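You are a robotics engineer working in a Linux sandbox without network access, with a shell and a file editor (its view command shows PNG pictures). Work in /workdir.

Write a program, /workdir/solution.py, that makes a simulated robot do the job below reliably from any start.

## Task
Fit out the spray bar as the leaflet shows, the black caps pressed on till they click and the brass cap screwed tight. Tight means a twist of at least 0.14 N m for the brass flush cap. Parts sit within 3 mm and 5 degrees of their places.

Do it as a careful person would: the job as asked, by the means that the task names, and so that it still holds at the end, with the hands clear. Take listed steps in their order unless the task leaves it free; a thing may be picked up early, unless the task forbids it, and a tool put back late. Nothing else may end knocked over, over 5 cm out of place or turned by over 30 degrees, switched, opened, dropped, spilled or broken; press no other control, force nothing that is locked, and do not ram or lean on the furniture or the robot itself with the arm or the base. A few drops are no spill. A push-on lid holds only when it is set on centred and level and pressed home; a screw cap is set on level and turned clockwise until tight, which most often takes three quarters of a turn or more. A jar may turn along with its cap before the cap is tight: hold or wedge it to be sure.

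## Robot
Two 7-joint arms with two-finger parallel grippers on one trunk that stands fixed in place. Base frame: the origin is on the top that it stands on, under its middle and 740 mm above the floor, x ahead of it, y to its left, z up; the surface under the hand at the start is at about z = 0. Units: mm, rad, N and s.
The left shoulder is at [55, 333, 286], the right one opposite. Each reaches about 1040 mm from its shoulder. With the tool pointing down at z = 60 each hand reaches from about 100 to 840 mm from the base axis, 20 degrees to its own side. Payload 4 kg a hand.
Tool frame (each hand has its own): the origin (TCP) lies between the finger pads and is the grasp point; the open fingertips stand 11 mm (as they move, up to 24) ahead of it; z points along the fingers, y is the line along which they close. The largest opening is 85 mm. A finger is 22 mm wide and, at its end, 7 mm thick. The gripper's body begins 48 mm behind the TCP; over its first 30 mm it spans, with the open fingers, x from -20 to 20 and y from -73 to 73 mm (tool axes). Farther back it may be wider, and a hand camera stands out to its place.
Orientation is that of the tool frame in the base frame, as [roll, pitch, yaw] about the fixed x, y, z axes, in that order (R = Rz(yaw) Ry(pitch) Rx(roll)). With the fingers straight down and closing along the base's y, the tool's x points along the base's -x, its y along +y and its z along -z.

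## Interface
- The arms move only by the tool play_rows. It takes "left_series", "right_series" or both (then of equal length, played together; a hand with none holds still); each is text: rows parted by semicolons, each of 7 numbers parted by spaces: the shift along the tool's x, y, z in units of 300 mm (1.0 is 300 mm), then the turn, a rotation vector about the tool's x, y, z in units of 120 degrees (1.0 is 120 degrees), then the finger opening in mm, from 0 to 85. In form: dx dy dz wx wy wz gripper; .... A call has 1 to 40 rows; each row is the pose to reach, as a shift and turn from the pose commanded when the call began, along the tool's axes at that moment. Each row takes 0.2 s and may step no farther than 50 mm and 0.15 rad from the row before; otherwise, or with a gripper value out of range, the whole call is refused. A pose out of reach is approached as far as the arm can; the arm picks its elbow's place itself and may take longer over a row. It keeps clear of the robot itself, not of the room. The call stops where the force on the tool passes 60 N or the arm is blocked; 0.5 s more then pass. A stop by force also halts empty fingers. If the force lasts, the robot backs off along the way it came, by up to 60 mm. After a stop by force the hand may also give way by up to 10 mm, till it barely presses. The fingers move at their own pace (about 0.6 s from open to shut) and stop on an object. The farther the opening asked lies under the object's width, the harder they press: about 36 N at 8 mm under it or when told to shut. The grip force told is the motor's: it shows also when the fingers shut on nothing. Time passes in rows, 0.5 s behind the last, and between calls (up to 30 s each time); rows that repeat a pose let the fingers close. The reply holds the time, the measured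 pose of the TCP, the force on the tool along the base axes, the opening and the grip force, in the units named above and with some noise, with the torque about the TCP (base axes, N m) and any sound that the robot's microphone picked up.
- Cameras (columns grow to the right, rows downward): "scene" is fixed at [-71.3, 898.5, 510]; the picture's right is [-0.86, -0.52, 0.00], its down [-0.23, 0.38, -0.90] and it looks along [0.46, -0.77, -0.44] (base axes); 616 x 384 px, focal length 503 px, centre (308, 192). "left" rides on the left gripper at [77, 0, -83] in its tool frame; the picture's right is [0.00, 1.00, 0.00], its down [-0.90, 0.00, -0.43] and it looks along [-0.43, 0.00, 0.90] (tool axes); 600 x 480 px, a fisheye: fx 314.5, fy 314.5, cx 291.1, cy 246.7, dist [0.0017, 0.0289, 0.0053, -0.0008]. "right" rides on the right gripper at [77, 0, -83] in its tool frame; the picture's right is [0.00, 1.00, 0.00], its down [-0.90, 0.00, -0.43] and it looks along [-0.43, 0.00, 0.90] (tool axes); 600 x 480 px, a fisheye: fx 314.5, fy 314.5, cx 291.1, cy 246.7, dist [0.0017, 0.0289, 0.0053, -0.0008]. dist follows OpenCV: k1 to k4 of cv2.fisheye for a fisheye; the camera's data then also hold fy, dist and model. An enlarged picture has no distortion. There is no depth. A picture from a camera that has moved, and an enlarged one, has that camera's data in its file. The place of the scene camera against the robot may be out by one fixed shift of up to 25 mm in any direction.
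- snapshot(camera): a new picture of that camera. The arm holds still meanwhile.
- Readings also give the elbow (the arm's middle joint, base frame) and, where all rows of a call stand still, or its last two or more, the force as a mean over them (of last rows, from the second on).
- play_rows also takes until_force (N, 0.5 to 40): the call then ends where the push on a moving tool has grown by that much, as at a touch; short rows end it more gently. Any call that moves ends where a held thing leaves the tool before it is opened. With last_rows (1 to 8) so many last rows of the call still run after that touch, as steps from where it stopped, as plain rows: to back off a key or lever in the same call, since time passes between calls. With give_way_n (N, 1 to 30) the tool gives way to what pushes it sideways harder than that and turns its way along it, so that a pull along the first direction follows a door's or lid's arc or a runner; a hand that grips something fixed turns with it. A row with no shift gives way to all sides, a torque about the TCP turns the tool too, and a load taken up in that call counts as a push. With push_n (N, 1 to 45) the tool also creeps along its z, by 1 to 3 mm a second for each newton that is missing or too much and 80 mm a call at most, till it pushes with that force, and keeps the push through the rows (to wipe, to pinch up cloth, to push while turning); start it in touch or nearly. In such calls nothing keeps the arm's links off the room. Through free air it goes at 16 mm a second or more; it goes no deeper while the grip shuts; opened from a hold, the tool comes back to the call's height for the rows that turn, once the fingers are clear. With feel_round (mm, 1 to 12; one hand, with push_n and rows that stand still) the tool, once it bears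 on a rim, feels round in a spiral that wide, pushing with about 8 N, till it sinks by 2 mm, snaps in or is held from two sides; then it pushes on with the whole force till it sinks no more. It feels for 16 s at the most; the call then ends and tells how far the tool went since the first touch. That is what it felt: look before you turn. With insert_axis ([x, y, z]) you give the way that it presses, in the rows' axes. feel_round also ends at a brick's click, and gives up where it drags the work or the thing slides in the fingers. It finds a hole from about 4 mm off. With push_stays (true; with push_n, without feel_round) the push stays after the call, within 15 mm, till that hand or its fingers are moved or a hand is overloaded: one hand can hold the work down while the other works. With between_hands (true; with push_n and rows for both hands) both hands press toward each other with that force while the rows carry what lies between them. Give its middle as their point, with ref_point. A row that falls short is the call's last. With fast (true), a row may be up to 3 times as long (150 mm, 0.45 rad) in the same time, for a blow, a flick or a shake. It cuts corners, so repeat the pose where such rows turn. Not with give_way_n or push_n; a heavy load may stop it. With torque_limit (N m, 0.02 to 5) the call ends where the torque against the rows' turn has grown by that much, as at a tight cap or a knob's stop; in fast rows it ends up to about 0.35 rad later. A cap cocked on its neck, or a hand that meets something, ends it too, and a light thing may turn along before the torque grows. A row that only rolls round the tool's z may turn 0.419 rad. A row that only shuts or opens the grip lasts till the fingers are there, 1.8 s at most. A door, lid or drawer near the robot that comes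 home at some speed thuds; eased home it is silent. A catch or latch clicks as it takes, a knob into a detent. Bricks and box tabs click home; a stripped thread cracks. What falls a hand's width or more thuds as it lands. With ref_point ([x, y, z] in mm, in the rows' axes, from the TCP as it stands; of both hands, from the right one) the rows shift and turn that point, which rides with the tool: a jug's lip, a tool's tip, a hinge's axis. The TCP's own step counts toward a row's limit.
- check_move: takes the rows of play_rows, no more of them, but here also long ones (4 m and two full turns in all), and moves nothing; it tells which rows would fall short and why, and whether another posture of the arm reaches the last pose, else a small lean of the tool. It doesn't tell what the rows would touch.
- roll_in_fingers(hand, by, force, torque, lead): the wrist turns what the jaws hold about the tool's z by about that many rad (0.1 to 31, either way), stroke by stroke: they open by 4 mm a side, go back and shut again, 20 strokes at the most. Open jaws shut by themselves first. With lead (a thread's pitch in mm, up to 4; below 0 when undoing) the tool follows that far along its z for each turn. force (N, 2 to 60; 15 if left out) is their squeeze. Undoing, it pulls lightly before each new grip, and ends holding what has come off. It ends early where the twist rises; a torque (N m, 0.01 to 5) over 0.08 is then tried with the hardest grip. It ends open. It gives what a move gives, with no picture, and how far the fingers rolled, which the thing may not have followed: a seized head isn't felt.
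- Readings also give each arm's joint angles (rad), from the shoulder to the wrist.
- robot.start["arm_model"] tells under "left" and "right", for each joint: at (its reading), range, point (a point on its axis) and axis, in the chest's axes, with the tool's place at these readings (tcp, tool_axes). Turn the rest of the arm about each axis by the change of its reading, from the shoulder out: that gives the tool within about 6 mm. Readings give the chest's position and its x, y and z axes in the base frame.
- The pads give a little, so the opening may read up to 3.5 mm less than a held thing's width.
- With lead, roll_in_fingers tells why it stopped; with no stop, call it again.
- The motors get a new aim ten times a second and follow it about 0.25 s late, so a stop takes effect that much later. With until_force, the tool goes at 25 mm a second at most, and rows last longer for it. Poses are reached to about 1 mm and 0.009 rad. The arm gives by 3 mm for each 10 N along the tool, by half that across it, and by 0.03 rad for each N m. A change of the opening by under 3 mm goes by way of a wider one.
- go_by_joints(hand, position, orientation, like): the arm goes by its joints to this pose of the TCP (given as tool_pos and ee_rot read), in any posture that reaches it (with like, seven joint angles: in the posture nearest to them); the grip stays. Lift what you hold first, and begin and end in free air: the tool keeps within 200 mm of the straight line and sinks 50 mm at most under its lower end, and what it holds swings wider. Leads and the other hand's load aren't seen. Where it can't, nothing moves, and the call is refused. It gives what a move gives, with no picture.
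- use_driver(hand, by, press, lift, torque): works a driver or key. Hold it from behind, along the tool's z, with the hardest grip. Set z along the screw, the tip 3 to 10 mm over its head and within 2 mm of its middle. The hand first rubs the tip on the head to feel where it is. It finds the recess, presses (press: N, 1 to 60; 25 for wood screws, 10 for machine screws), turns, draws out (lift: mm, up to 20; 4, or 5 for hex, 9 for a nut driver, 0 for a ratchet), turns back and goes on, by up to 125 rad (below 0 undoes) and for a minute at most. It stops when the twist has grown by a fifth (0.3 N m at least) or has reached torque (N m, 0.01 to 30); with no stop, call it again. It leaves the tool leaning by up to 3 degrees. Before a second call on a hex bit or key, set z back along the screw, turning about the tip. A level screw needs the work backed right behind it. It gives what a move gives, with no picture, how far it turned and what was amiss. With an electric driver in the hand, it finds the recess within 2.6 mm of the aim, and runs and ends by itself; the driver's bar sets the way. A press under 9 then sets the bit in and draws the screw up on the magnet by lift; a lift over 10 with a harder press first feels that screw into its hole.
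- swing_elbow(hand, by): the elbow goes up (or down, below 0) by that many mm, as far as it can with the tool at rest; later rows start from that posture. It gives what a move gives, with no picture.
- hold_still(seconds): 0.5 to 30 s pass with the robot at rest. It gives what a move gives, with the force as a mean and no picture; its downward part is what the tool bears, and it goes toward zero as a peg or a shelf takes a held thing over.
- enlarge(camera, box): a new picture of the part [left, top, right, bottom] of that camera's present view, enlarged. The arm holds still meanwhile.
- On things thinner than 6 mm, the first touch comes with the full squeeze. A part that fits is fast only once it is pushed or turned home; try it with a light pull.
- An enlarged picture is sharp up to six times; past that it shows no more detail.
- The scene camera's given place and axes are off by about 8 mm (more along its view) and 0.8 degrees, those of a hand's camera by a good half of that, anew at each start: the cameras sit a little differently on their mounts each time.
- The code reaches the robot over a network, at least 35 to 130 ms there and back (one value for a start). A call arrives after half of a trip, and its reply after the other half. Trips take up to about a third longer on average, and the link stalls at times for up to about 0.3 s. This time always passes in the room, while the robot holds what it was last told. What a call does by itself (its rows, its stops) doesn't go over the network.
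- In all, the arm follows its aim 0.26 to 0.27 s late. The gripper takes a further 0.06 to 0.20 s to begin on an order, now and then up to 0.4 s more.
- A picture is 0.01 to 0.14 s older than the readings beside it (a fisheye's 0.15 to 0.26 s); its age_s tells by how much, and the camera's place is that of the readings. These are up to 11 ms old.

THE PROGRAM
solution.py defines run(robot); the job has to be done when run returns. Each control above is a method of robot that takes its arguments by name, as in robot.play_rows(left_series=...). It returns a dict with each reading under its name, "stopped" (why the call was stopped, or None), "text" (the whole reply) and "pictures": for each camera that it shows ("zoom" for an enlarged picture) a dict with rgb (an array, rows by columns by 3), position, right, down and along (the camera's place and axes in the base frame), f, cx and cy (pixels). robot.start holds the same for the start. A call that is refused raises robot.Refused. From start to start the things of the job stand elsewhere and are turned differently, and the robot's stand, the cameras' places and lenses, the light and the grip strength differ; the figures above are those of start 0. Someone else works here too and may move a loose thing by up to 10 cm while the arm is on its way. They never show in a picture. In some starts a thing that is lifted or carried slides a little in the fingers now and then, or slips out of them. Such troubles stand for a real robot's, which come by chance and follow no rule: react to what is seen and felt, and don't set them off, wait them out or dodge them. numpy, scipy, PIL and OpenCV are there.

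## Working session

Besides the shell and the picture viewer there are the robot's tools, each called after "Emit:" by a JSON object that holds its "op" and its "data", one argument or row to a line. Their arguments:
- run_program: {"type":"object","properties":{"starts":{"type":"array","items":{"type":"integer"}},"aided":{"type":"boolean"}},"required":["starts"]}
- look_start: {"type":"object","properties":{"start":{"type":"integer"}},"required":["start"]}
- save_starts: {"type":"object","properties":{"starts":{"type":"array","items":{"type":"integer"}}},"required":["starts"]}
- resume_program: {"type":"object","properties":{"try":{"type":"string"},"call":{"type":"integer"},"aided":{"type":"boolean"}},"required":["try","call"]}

Start 0 reads:
t: 0.0
left_tool_pos: [359.0, 287.4, 359.2]
left_ee_rot: [3.142, 0.0, -3.141]
left_force: [0.7, 0.0, 0.5]
left_wrist_torque: [0.02, 0.05, 0.03]
left_grip_width: 85.3
left_grip_force: 0.1
left_joint angles: [-1.026, 0.595, -1.913, 1.689, 0.559, 1.66, 2.246]
left_elbow: [169.2, 535.5, 637.6]
right_tool_pos: [375.5, -24.6, 279.4]
right_ee_rot: [-3.142, 0.0, 3.141]
right_force: [-0.6, 0.4, 0.0]
right_wrist_torque: [0.0, -0.01, 0.02]
right_grip_width: 85.1
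right_grip_force: 0.1
right_joint angles: [0.712, 0.339, -0.077, 1.536, 0.026, 1.267, 2.351]
right_elbow: [169.6, -241.3, 683.5]
chest position: [-0.1, 0.0, 285.8]
chest axes: [[1.0, 0.0004, 0.0], [-0.0004, 1.0, 0.0], [0.0, 0.0, 1.0]]
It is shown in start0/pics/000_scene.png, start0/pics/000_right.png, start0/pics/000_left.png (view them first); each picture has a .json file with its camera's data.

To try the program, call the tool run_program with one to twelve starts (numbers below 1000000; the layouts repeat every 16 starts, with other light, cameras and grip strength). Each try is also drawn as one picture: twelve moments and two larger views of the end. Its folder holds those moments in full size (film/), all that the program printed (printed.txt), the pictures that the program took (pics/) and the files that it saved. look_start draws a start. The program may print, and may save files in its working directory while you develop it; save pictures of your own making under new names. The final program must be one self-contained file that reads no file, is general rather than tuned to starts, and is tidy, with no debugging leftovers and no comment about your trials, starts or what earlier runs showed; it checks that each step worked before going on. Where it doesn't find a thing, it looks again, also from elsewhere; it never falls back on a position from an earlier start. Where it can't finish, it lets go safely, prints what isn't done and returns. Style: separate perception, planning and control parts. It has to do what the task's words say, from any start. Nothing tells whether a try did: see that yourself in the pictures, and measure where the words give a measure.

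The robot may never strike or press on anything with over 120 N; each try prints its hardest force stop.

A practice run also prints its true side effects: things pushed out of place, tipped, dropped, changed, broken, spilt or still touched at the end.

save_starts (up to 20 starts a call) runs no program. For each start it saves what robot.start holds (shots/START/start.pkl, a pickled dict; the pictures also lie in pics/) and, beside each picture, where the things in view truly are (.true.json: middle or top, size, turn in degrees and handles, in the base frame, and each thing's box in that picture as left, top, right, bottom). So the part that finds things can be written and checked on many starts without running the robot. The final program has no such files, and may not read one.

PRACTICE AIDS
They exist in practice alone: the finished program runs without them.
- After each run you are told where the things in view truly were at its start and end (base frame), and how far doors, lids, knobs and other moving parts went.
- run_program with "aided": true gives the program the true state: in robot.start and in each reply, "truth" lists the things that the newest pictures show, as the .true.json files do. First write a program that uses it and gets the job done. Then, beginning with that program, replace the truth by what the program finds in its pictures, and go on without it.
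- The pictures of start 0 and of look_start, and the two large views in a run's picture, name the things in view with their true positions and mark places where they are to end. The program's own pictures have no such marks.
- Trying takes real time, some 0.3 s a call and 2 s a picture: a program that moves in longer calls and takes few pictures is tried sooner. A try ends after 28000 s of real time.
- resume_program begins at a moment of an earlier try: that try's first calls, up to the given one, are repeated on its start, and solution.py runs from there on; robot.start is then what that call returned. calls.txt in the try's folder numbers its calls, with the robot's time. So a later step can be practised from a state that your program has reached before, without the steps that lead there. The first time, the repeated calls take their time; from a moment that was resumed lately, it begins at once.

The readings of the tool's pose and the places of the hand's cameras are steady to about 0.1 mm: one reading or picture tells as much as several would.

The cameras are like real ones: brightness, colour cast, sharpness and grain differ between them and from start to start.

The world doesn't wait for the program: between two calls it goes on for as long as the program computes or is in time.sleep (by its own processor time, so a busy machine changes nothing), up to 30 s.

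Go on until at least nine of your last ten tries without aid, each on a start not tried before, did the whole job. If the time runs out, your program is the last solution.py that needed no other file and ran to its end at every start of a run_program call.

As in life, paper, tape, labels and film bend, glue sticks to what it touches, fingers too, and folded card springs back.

```bash
cd /workdir; ls -laR . | head -50; cat start0/pics/*.json; nproc; free -g; python3 -V
```

```text
.:
total 16
drwxr-xr-x  4 agent agent 4096 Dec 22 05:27 .
drwxr-xr-x 22 root  root  4096 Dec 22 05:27 ..
drwxr-xr-x  2 agent agent 4096 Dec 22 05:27 pics
drwxr-xr-x  3 agent agent 4096 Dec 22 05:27 start0

./pics:
total 8
drwxr-xr-x 2 agent agent 4096 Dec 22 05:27 .
drwxr-xr-x 4 agent agent 4096 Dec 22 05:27 ..

./start0:
total 12
drwxr-xr-x 3 agent agent 4096 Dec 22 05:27 .
drwxr-xr-x 4 agent agent 4096 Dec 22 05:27 ..
drwxr-xr-x 2 agent agent 4096 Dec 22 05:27 pics

./start0/pics:
total 1064
drwxr-xr-x 2 agent agent   4096 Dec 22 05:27 .
drwxr-xr-x 3 agent agent   4096 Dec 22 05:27 ..
-rw-r--r-- 1 agent agent    264 Jan  1  1970 000_left.json
-rw-r--r-- 1 agent agent 344937 Jan  1  1970 000_left.png
-rw-r--r-- 1 agent agent    262 Jan  1  1970 000_right.json
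-rw-r--r-- 1 agent agent 376058 Jan  1  1970 000_right.png
-rw-r--r-- 1 agent agent    195 Jan  1  1970 000_scene.json
-rw-r--r-- 1 agent agent 344037 Jan  1  1970 000_scene.png
{"position": [282.1, 287.8, 442.3], "right": [-0.0004, 1.0, -0.0003], "down": [0.903, 0.0006, 0.4297], "along": [0.4297, -0.0, -0.903], "f": 314.5, "cx": 291.1, "cy": 246.7, "fy": 314.5, "dist": [0.0017, 0.0289, 0.0053, -0.0008], "model": "fisheye", "age_s": 0.18}{"position": [299.2, -24.9, 361.9], "right": [0.0001, 1.0, 0.0001], "down": [0.903, -0.0002, 0.4295], "along": [0.4295, 0.0, -0.903], "f": 314.5, "cx": 291.1, "cy": 246.7, "fy": 314.5, "dist": [0.0017, 0.0289, 0.0053, -0.0008], "model": "fisheye", "age_s": 0.22}{"position": [-71.3, 898.5, 510.0], "right": [-0.8558, -0.5173, 0.0], "down": [-0.228, 0.3773, -0.8976], "along": [0.4643, -0.7682, -0.4408], "f": 503.2, "cx": 308.0, "cy": 192.0, "age_s": 0.024}2
               total        used        free      shared  buff/cache   available
Mem:               3           0           3           0           0           3
Swap:              0           0           0
Python 3.13.15
```

View /workdir/start0/pics/000_scene.png

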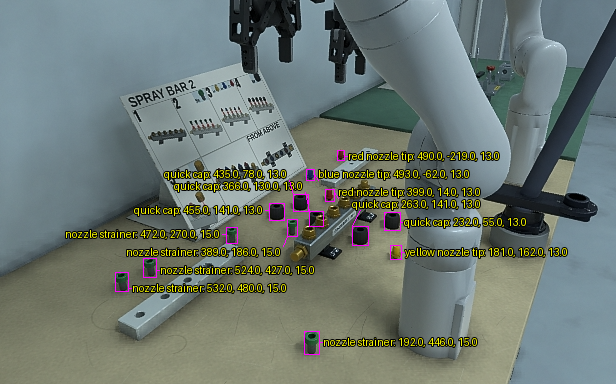

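View /workdir/start0/pics/000_right.png

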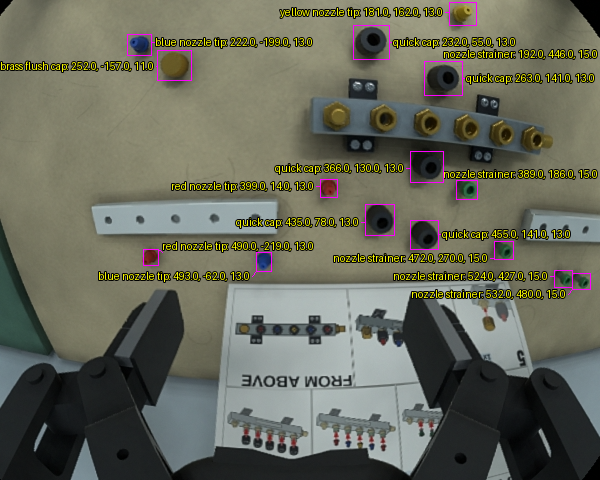

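View /workdir/start0/pics/000_left.png

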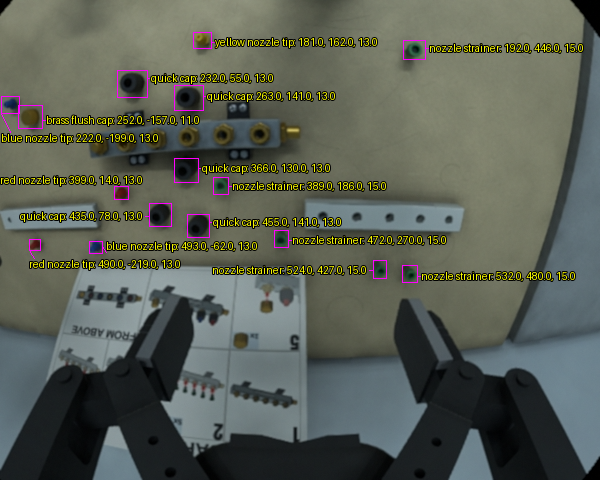

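Emit:
{"op": "save_starts", "data": {
  "starts": [0,1,2,3,4,5,6,7,8,9,10,11,12,13,14,15]
}}

```text
shots/0: start.pkl, pics/000_scene.true.json, pics/000_right.true.json, pics/000_left.true.json
shots/1: start.pkl, pics/000_scene.true.json, pics/000_right.true.json, pics/000_left.true.json
shots/2: start.pkl, pics/000_scene.true.json, pics/000_right.true.json, pics/000_left.true.json
shots/3: start.pkl, pics/000_scene.true.json, pics/000_right.true.json, pics/000_left.true.json
shots/4: start.pkl, pics/000_scene.true.json, pics/000_right.true.json, pics/000_left.true.json
shots/5: start.pkl, pics/000_scene.true.json, pics/000_right.true.json, pics/000_left.true.json
shots/6: start.pkl, pics/000_scene.true.json, pics/000_right.true.json, pics/000_left.true.json
shots/7: start.pkl, pics/000_scene.true.json, pics/000_right.true.json, pics/000_left.true.json
shots/8: start.pkl, pics/000_scene.true.json, pics/000_right.true.json, pics/000_left.true.json
shots/9: start.pkl, pics/000_scene.true.json, pics/000_right.true.json, pics/000_left.true.json
shots/10: start.pkl, pics/000_scene.true.json, pics/000_right.true.json, pics/000_left.true.json
shots/11: start.pkl, pics/000_scene.true.json, pics/000_right.true.json, pics/000_left.true.json
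shots/12: start.pkl, pics/000_scene.true.json, pics/000_right.true.json, pics/000_left.true.json
shots/13: start.pkl, pics/000_scene.true.json, pics/000_right.true.json, pics/000_left.true.json
shots/14: start.pkl, pics/000_scene.true.json, pics/000_right.true.json, pics/000_left.true.json
shots/15: start.pkl, pics/000_scene.true.json, pics/000_right.true.json, pics/000_left.true.json
```

```bash
cd /workdir; ls -R shots | head -40; cat shots/0/pics/*.true.json; python3 -c "
import pickle
s=pickle.load(open('shots/0/start.pkl','rb'))
for k,v in s.items():
    if k!='pictures': print(k,':',v)
for c,p in s['pictures'].items(): print(c,{k:(v if k!='rgb' else v.shape) for k,v in p.items()})
"; pip list 2>/dev/null
```

```text
shots:
0
1
10
11
12
13
14
15
2
3
4
5
6
7
8
9

shots/0:
pics
start.pkl

shots/0/pics:
000_left.json
000_left.png
000_left.true.json
000_right.json
000_right.png
000_right.true.json
000_scene.json
000_scene.png
000_scene.true.json

shots/1:
pics
start.pkl

shots/1/pics:
000_left.json
000_left.png
{"time_s": 0.0, "things": [{"name": "nozzle strainer", "centre": [532.0, 480.0, 15.0], "size": [20.0, 20.0, 29.0], "yaw": -9.0, "tilt": 0, "foot_top_z": [0.0, 29.0], "box": [402, 265, 417, 282]}, {"name": "red nozzle tip", "centre": [490.0, -219.0, 13.0], "size": [20.0, 20.0, 26.0], "yaw": 134.0, "tilt": 0, "foot_top_z": [0.0, 26.0], "box": [29, 239, 40, 250]}, {"name": "nozzle strainer", "centre": [389.0, 186.0, 15.0], "size": [20.0, 20.0, 29.0], "yaw": 126.0, "tilt": 0, "foot_top_z": [0.0, 29.0], "box": [213, 177, 228, 194]}, {"name": "blue nozzle tip", "centre": [222.0, -199.0, 13.0], "size": [20.0, 20.0, 26.0], "yaw": -164.0, "tilt": 0, "foot_top_z": [0.0, 26.0], "box": [1, 96, 19, 113]}, {"name": "nozzle strainer", "centre": [472.0, 270.0, 15.0], "size": [20.0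, 20.0, 29.0], "yaw": 165.0, "tilt": 0, "foot_top_z": [0.0, 29.0], "box": [274, 230, 288, 247]}, {"name": "yellow nozzle tip", "centre": [181.0, 162.0, 13.0], "size": [20.0, 20.0, 26.0], "yaw": 44.0, "tilt": 0, "foot_top_z": [0.0, 26.0], "box": [193, 32, 211, 48]}, {"name": "nozzle strainer", "centre": [524.0, 427.0, 15.0], "size": [20.0, 20.0, 29.0], "yaw": -73.0, "tilt": 0, "foot_top_z": [0.0, 29.0], "box": [373, 260, 386, 278]}, {"name": "blue nozzle tip", "centre": [493.0, -62.0, 13.0], "size": [20.0, 20.0, 26.0], "yaw": -25.0, "tilt": 0, "foot_top_z": [0.0, 26.0], "box": [89, 241, 102, 253]}, {"name": "nozzle strainer", "centre": [192.0, 446.0, 15.0], "size": [20.0, 20.0, 29.0], "yaw": -54.0, "tilt": 0, "foot_top_z": [0.0, 29.0], "box": [403, 40, 425, 59]}, {"name": "red nozzle tip", "centre": [399.0, 14.0, 13.0], "size": [20.0, 20.0, 26.0], "yaw": 171.0, "tilt": 0, "foot_top_z": [0.0, 26.0], "box": [114, 186, 128, 199]}, {"name": "quick cap", "centre": [455.0, 141.0, 13.0], "size": [30.0, 30.0, 26.0], "yaw": -102.0, "tilt": 0, "foot_top_z": [0.0, 26.0], "box": [187, 214, 209, 237]}, {"name": "quick cap", "centre": [366.0, 130.0, 13.0], "size": [30.0, 30.0, 26.0], "yaw": -6.0, "tilt": 0, "foot_top_z": [0.0, 26.0], "box": [174, 158, 198, 182]}, {"name": "quick cap", "centre": [263.0, 141.0, 13.0], "size": [30.0, 30.0, 26.0], "yaw": -171.0, "tilt": 0, "foot_top_z": [0.0, 26.0], "box": [174, 85, 203, 110]}, {"name": "quick cap", "centre": [435.0, 78.0, 13.0], "size": [30.0, 30.0, 26.0], "yaw": -97.0, "tilt": 0, "foot_top_z": [0.0, 26.0], "box": [149, 203, 171, 226]}, {"name": "quick cap", "centre": [232.0, 55.0, 13.0], "size": [30.0, 30.0, 26.0], "yaw": -85.0, "tilt": 0, "foot_top_z": [0.0, 26.0], "box": [117, 70, 147, 97]}, {"name": "brass flush cap", "centre": [252.0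, -157.0, 11.0], "size": [27.0, 27.0, 21.0], "yaw": 177.0, "tilt": 0, "foot_top_z": [0.0, 21.0], "box": [18, 105, 42, 128]}]}{"time_s": 0.0, "things": [{"name": "nozzle strainer", "centre": [532.0, 480.0, 15.0], "size": [20.0, 20.0, 29.0], "yaw": -9.0, "tilt": 0, "foot_top_z": [0.0, 29.0], "box": [572, 273, 590, 289]}, {"name": "red nozzle tip", "centre": [490.0, -219.0, 13.0], "size": [20.0, 20.0, 26.0], "yaw": 134.0, "tilt": 0, "foot_top_z": [0.0, 26.0], "box": [143, 249, 158, 265]}, {"name": "nozzle strainer", "centre": [389.0, 186.0, 15.0], "size": [20.0, 20.0, 29.0], "yaw": 126.0, "tilt": 0, "foot_top_z": [0.0, 29.0], "box": [456, 180, 477, 199]}, {"name": "blue nozzle tip", "centre": [222.0, -199.0, 13.0], "size": [20.0, 20.0, 26.0], "yaw": -164.0, "tilt": 0, "foot_top_z": [0.0, 26.0], "box": [127, 34, 151, 55]}, {"name": "nozzle strainer", "centre": [472.0, 270.0, 15.0], "size": [20.0, 20.0, 29.0], "yaw": 165.0, "tilt": 0, "foot_top_z": [0.0, 29.0], "box": [494, 241, 513, 259]}, {"name": "yellow nozzle tip", "centre": [181.0, 162.0, 13.0], "size": [20.0, 20.0, 26.0], "yaw": 44.0, "tilt": 0, "foot_top_z": [0.0, 26.0], "box": [449, 2, 476, 25]}, {"name": "nozzle strainer", "centre": [524.0, 427.0, 15.0], "size": [20.0, 20.0, 29.0], "yaw": -73.0, "tilt": 0, "foot_top_z": [0.0, 29.0], "box": [554, 270, 572, 287]}, {"name": "blue nozzle tip", "centre": [493.0, -62.0, 13.0], "size": [20.0, 20.0, 26.0], "yaw": -25.0, "tilt": 0, "foot_top_z": [0.0, 26.0], "box": [256, 252, 271, 271]}, {"name": "nozzle strainer", "centre": [192.0, 446.0, 15.0], "size": [20.0, 20.0, 29.0], "yaw": -54.0, "tilt": 0, "foot_top_z": [0.0, 29.0], "box": [608, 56, 639, 87]}, {"name": "red nozzle tip", "centre": [399.0, 14.0, 13.0], "size": [20.0, 20.0, 26.0], "yaw": 171.0, "tilt": 0, "foot_top_z":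 [0.0, 26.0], "box": [320, 179, 337, 197]}, {"name": "quick cap", "centre": [455.0, 141.0, 13.0], "size": [30.0, 30.0, 26.0], "yaw": -102.0, "tilt": 0, "foot_top_z": [0.0, 26.0], "box": [410, 220, 438, 249]}, {"name": "quick cap", "centre": [366.0, 130.0, 13.0], "size": [30.0, 30.0, 26.0], "yaw": -6.0, "tilt": 0, "foot_top_z": [0.0, 26.0], "box": [410, 151, 443, 182]}, {"name": "quick cap", "centre": [263.0, 141.0, 13.0], "size": [30.0, 30.0, 26.0], "yaw": -171.0, "tilt": 0, "foot_top_z": [0.0, 26.0], "box": [424, 61, 462, 95]}, {"name": "quick cap", "centre": [435.0, 78.0, 13.0], "size": [30.0, 30.0, 26.0], "yaw": -97.0, "tilt": 0, "foot_top_z": [0.0, 26.0], "box": [365, 204, 394, 235]}, {"name": "quick cap", "centre": [232.0, 55.0, 13.0], "size": [30.0, 30.0, 26.0], "yaw": -85.0, "tilt": 0, "foot_top_z": [0.0, 26.0], "box": [353, 25, 389, 59]}, {"name": "brass flush cap", "centre": [252.0, -157.0, 11.0], "size": [27.0, 27.0, 21.0], "yaw": 177.0, "tilt": 0, "foot_top_z": [0.0, 21.0], "box": [157, 50, 191, 80]}]}{"time_s": 0.0, "things": [{"name": "nozzle strainer", "centre": [532.0, 480.0, 15.0], "size": [20.0, 20.0, 29.0], "yaw": -9.0, "tilt": 0, "foot_top_z": [0.0, 29.0], "box": [115, 272, 128, 291]}, {"name": "red nozzle tip", "centre": [490.0, -219.0, 13.0], "size": [20.0, 20.0, 26.0], "yaw": 134.0, "tilt": 0, "foot_top_z": [0.0, 26.0], "box": [337, 150, 344, 160]}, {"name": "nozzle strainer", "centre": [389.0, 186.0, 15.0], "size": [20.0, 20.0, 29.0], "yaw": 126.0, "tilt": 0, "foot_top_z": [0.0, 29.0], "box": [287, 219, 297, 236]}, {"name": "blue nozzle tip", "centre": [222.0, -199.0, 13.0], "size": [20.0, 20.0, 26.0], "yaw": -164.0, "tilt": 0, "foot_top_z": [0.0, 26.0]}, {"name": "nozzle strainer", "centre": [472.0, 270.0, 15.0], "size": [20.0, 20.0, 29.0], "yaw":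 165.0, "tilt": 0, "foot_top_z": [0.0, 29.0], "box": [226, 227, 237, 243]}, {"name": "yellow nozzle tip", "centre": [181.0, 162.0, 13.0], "size": [20.0, 20.0, 26.0], "yaw": 44.0, "tilt": 0, "foot_top_z": [0.0, 26.0], "box": [390, 245, 401, 259]}, {"name": "nozzle strainer", "centre": [524.0, 427.0, 15.0], "size": [20.0, 20.0, 29.0], "yaw": -73.0, "tilt": 0, "foot_top_z": [0.0, 29.0], "box": [143, 258, 156, 277]}, {"name": "blue nozzle tip", "centre": [493.0, -62.0, 13.0], "size": [20.0, 20.0, 26.0], "yaw": -25.0, "tilt": 0, "foot_top_z": [0.0, 26.0], "box": [306, 169, 314, 180]}, {"name": "nozzle strainer", "centre": [192.0, 446.0, 15.0], "size": [20.0, 20.0, 29.0], "yaw": -54.0, "tilt": 0, "foot_top_z": [0.0, 29.0], "box": [304, 331, 319, 354]}, {"name": "red nozzle tip", "centre": [399.0, 14.0, 13.0], "size": [20.0, 20.0, 26.0], "yaw": 171.0, "tilt": 0, "foot_top_z": [0.0, 26.0], "box": [325, 189, 334, 201]}, {"name": "quick cap", "centre": [455.0, 141.0, 13.0], "size": [30.0, 30.0, 26.0], "yaw": -102.0, "tilt": 0, "foot_top_z": [0.0, 26.0], "box": [269, 203, 284, 220]}, {"name": "quick cap", "centre": [366.0, 130.0, 13.0], "size": [30.0, 30.0, 26.0], "yaw": -6.0, "tilt": 0, "foot_top_z": [0.0, 26.0], "box": [309, 211, 323, 226]}, {"name": "quick cap", "centre": [263.0, 141.0, 13.0], "size": [30.0, 30.0, 26.0], "yaw": -171.0, "tilt": 0, "foot_top_z": [0.0, 26.0], "box": [352, 226, 368, 245]}, {"name": "quick cap", "centre": [435.0, 78.0, 13.0], "size": [30.0, 30.0, 26.0], "yaw": -97.0, "tilt": 0, "foot_top_z": [0.0, 26.0], "box": [293, 194, 308, 211]}, {"name": "quick cap", "centre": [232.0, 55.0, 13.0], "size": [30.0, 30.0, 26.0], "yaw": -85.0, "tilt": 0, "foot_top_z": [0.0, 26.0], "box": [384, 212, 400, 230]}, {"name": "brass flush cap", "centre": [252.0, -157.0, 11.0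], "size": [27.0, 27.0, 21.0], "yaw": 177.0, "tilt": 0, "foot_top_z": [0.0, 21.0]}]}stopped : None
text : t: 0.0
left_tool_pos: [359.0, 287.4, 359.2]
left_ee_rot: [3.142, 0.0, -3.141]
left_force: [0.7, 0.0, 0.5]
left_wrist_torque: [0.02, 0.05, 0.03]
left_grip_width: 85.3
left_grip_force: 0.1
left_joint angles: [-1.026, 0.595, -1.913, 1.689, 0.559, 1.66, 2.246]
left_elbow: [169.2, 535.5, 637.6]
right_tool_pos: [375.5, -24.6, 279.4]
right_ee_rot: [-3.142, 0.0, 3.141]
right_force: [-0.6, 0.4, 0.0]
right_wrist_torque: [0.0, -0.01, 0.02]
right_grip_width: 85.1
right_grip_force: 0.1
right_joint angles: [0.712, 0.339, -0.077, 1.536, 0.026, 1.267, 2.351]
right_elbow: [169.6, -241.3, 683.5]
chest position: [-0.1, 0.0, 285.8]
chest axes: [[1.0, 0.0004, 0.0], [-0.0004, 1.0, 0.0], [0.0, 0.0, 1.0]]
t : 0.0
left_tool_pos : [359.0, 287.4, 359.2]
left_ee_rot : [3.142, 0.0, -3.141]
left_force : [0.7, 0.0, 0.5]
left_wrist_torque : [0.02, 0.05, 0.03]
left_grip_width : 85.3
left_grip_force : 0.1
left_joint angles : [-1.026, 0.595, -1.913, 1.689, 0.559, 1.66, 2.246]
left_elbow : [169.2, 535.5, 637.6]
right_tool_pos : [375.5, -24.6, 279.4]
right_ee_rot : [-3.142, 0.0, 3.141]
right_force : [-0.6, 0.4, 0.0]
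right_wrist_torque : [0.0, -0.01, 0.02]
right_grip_width : 85.1
right_grip_force : 0.1
right_joint angles : [0.712, 0.339, -0.077, 1.536, 0.026, 1.267, 2.351]
right_elbow : [169.6, -241.3, 683.5]
chest position : [-0.1, 0.0, 285.8]
chest axes : [[1.0, 0.0004, 0.0], [-0.0004, 1.0, 0.0], [0.0, 0.0, 1.0]]
arm_model : {'left': {'at': [-1.02695, 0.59533, -1.91271, 1.6893, 0.55903, 1.65963, 2.24694], 'range': [[-3.05433, 3.05433], [-2.19911, 2.19911], [-3.05433, 3.05433], [0.03491, 2.53073], [-3.05433, 3.05433], [-2.04204, 2.04204], [-3.05433, 3.05433]], 'point': [[60.0, 330.0, -128.3], [55.4, 332.8, 0.0], [111.0, 437.0, 174.2], [167.6, 534.8, 351.8], [293.2, 369.8, 373.7], [359.1, 287.4, 383.1], [359.0, 287.3, 215.6]], 'axis': [[0.0, 0.0, -1.0], [-0.8557, 0.5175, 0.0], [0.2902, 0.4799, 0.8279], [0.6905, 0.494, -0.5283], [0.6236, -0.7767, 0.0889], [0.7798, 0.6261, -0.0001], [0.0, -0.0001, -1.0]], 'slides': [False, False, False, False, False, False, False], 'tcp': [359.0, 287.3, 73.6], 'tool_axes': [[-1.0, -0.0004, 0.0], [-0.0004, 1.0, -0.0001], [0.0, -0.0001, -1.0]]}, 'right': {'at': [0.7114, 0.33929, -0.0761, 1.53572, 0.02653, 1.26763, 2.35078], 'range': [[-3.05433, 3.05433], [-2.19911, 2.19911], [-3.05433, 3.05433], [0.03491, 2.53073], [-3.05433, 3.05433], [-2.04204, 2.04204], [-3.05433, 3.05433]], 'point': [[60.0, -330.0, -128.3], [63.5, -334.1, 0.0], [120.7, -293.2, 198.4], [169.2, -243.0, 397.0], [304.6, -97.0, 334.9], [375.5, -25.0, 303.3], [375.4, -24.9, 135.8]], 'axis': [[0.0, 0.0, 1.0], [-0.6529, 0.7574, 0.0], [-0.252, -0.2173, -0.943], [-0.7053, 0.7084, 0.0253], [-0.671, -0.6787, 0.2986], [-0.7112, 0.703, 0.0], [0.0001, 0.0001, 1.0]], 'slides': [False, False, False, False, False, False, False], 'tcp': [375.4, -24.9, -6.2], 'tool_axes': [[-1.0, -0.0003, 0.0001], [-0.0003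, 1.0, -0.0001], [-0.0001, -0.0001, -1.0]]}}
scene {'position': array([-71.3, 898.5, 510. ]), 'right': array([-0.8558, -0.5173,  0.    ]), 'down': array([-0.228 ,  0.3773, -0.8976]), 'along': array([ 0.4643, -0.7682, -0.4408]), 'f': 503.2, 'cx': 308.0, 'cy': 192.0, 'age_s': 0.024, 'rgb': (384, 616, 3)}
right {'position': array([299.2, -24.9, 361.9]), 'right': array([1.e-04, 1.e+00, 1.e-04]), 'down': array([ 9.030e-01, -2.000e-04,  4.295e-01]), 'along': array([ 0.4295,  0.    , -0.903 ]), 'f': 314.5, 'cx': 291.1, 'cy': 246.7, 'fy': 314.5, 'dist': array([ 0.0017,  0.0289,  0.0053, -0.0008]), 'model': 'fisheye', 'age_s': 0.22, 'rgb': (480, 600, 3)}
left {'position': array([282.1, 287.8, 442.3]), 'right': array([-4.e-04,  1.e+00, -3.e-04]), 'down': array([9.030e-01, 6.000e-04, 4.297e-01]), 'along': array([ 0.4297, -0.    , -0.903 ]), 'f': 314.5, 'cx': 291.1, 'cy': 246.7, 'fy': 314.5, 'dist': array([ 0.0017,  0.0289,  0.0053, -0.0008]), 'model': 'fisheye', 'age_s': 0.18, 'rgb': (480, 600, 3)}
```

```bash
cd /workdir; mkdir -p dev view; python3 -c "
import pickle, numpy as np, cv2
from PIL import Image
for cam,sz in (('scene',(616,384)),('right',(600,480)),('left',(600,480))):
  for h in range(2):
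    ims=[]
    for i in range(8*h,8*h+8):
        s=pickle.load(open(f'shots/{i}/start.pkl','rb'))
        im=s['pictures'][cam]['rgb'].copy()
        cv2.putText(im,str(i),(10,30),0,1,(255,255,0),2)
        ims.append(im)
    ims.append(ims[0]*0)
    Image.fromarray(np.vstack([np.hstack(ims[j*3:j*3+3]) for j in range(3)])).save(f'view/{cam}{h}.png')
"; python3 -c "
import cv2,scipy,numpy,PIL;print(cv2.__version__,scipy.__version__,numpy.__version__,PIL.__version__)"; python3 -c "import matplotlib; print(matplotlib.__version__)"; which gcc g++
```

```text
4.12.0 1.16.1 2.3.5 12.3.0Traceback (most recent call last):
  File "<string>", line 1, in <module>
    import matplotlib; print(matplotlib.__version__)
    ^^^^^^^^^^^^^^^^^
ModuleNotFoundError: No module named 'matplotlib'
which: no gcc in (/usr/local/sbin:/usr/local/bin:/usr/sbin:/usr/bin:/sbin:/bin)
which: no g++ in (/usr/local/sbin:/usr/local/bin:/usr/sbin:/usr/bin:/sbin:/bin)
```

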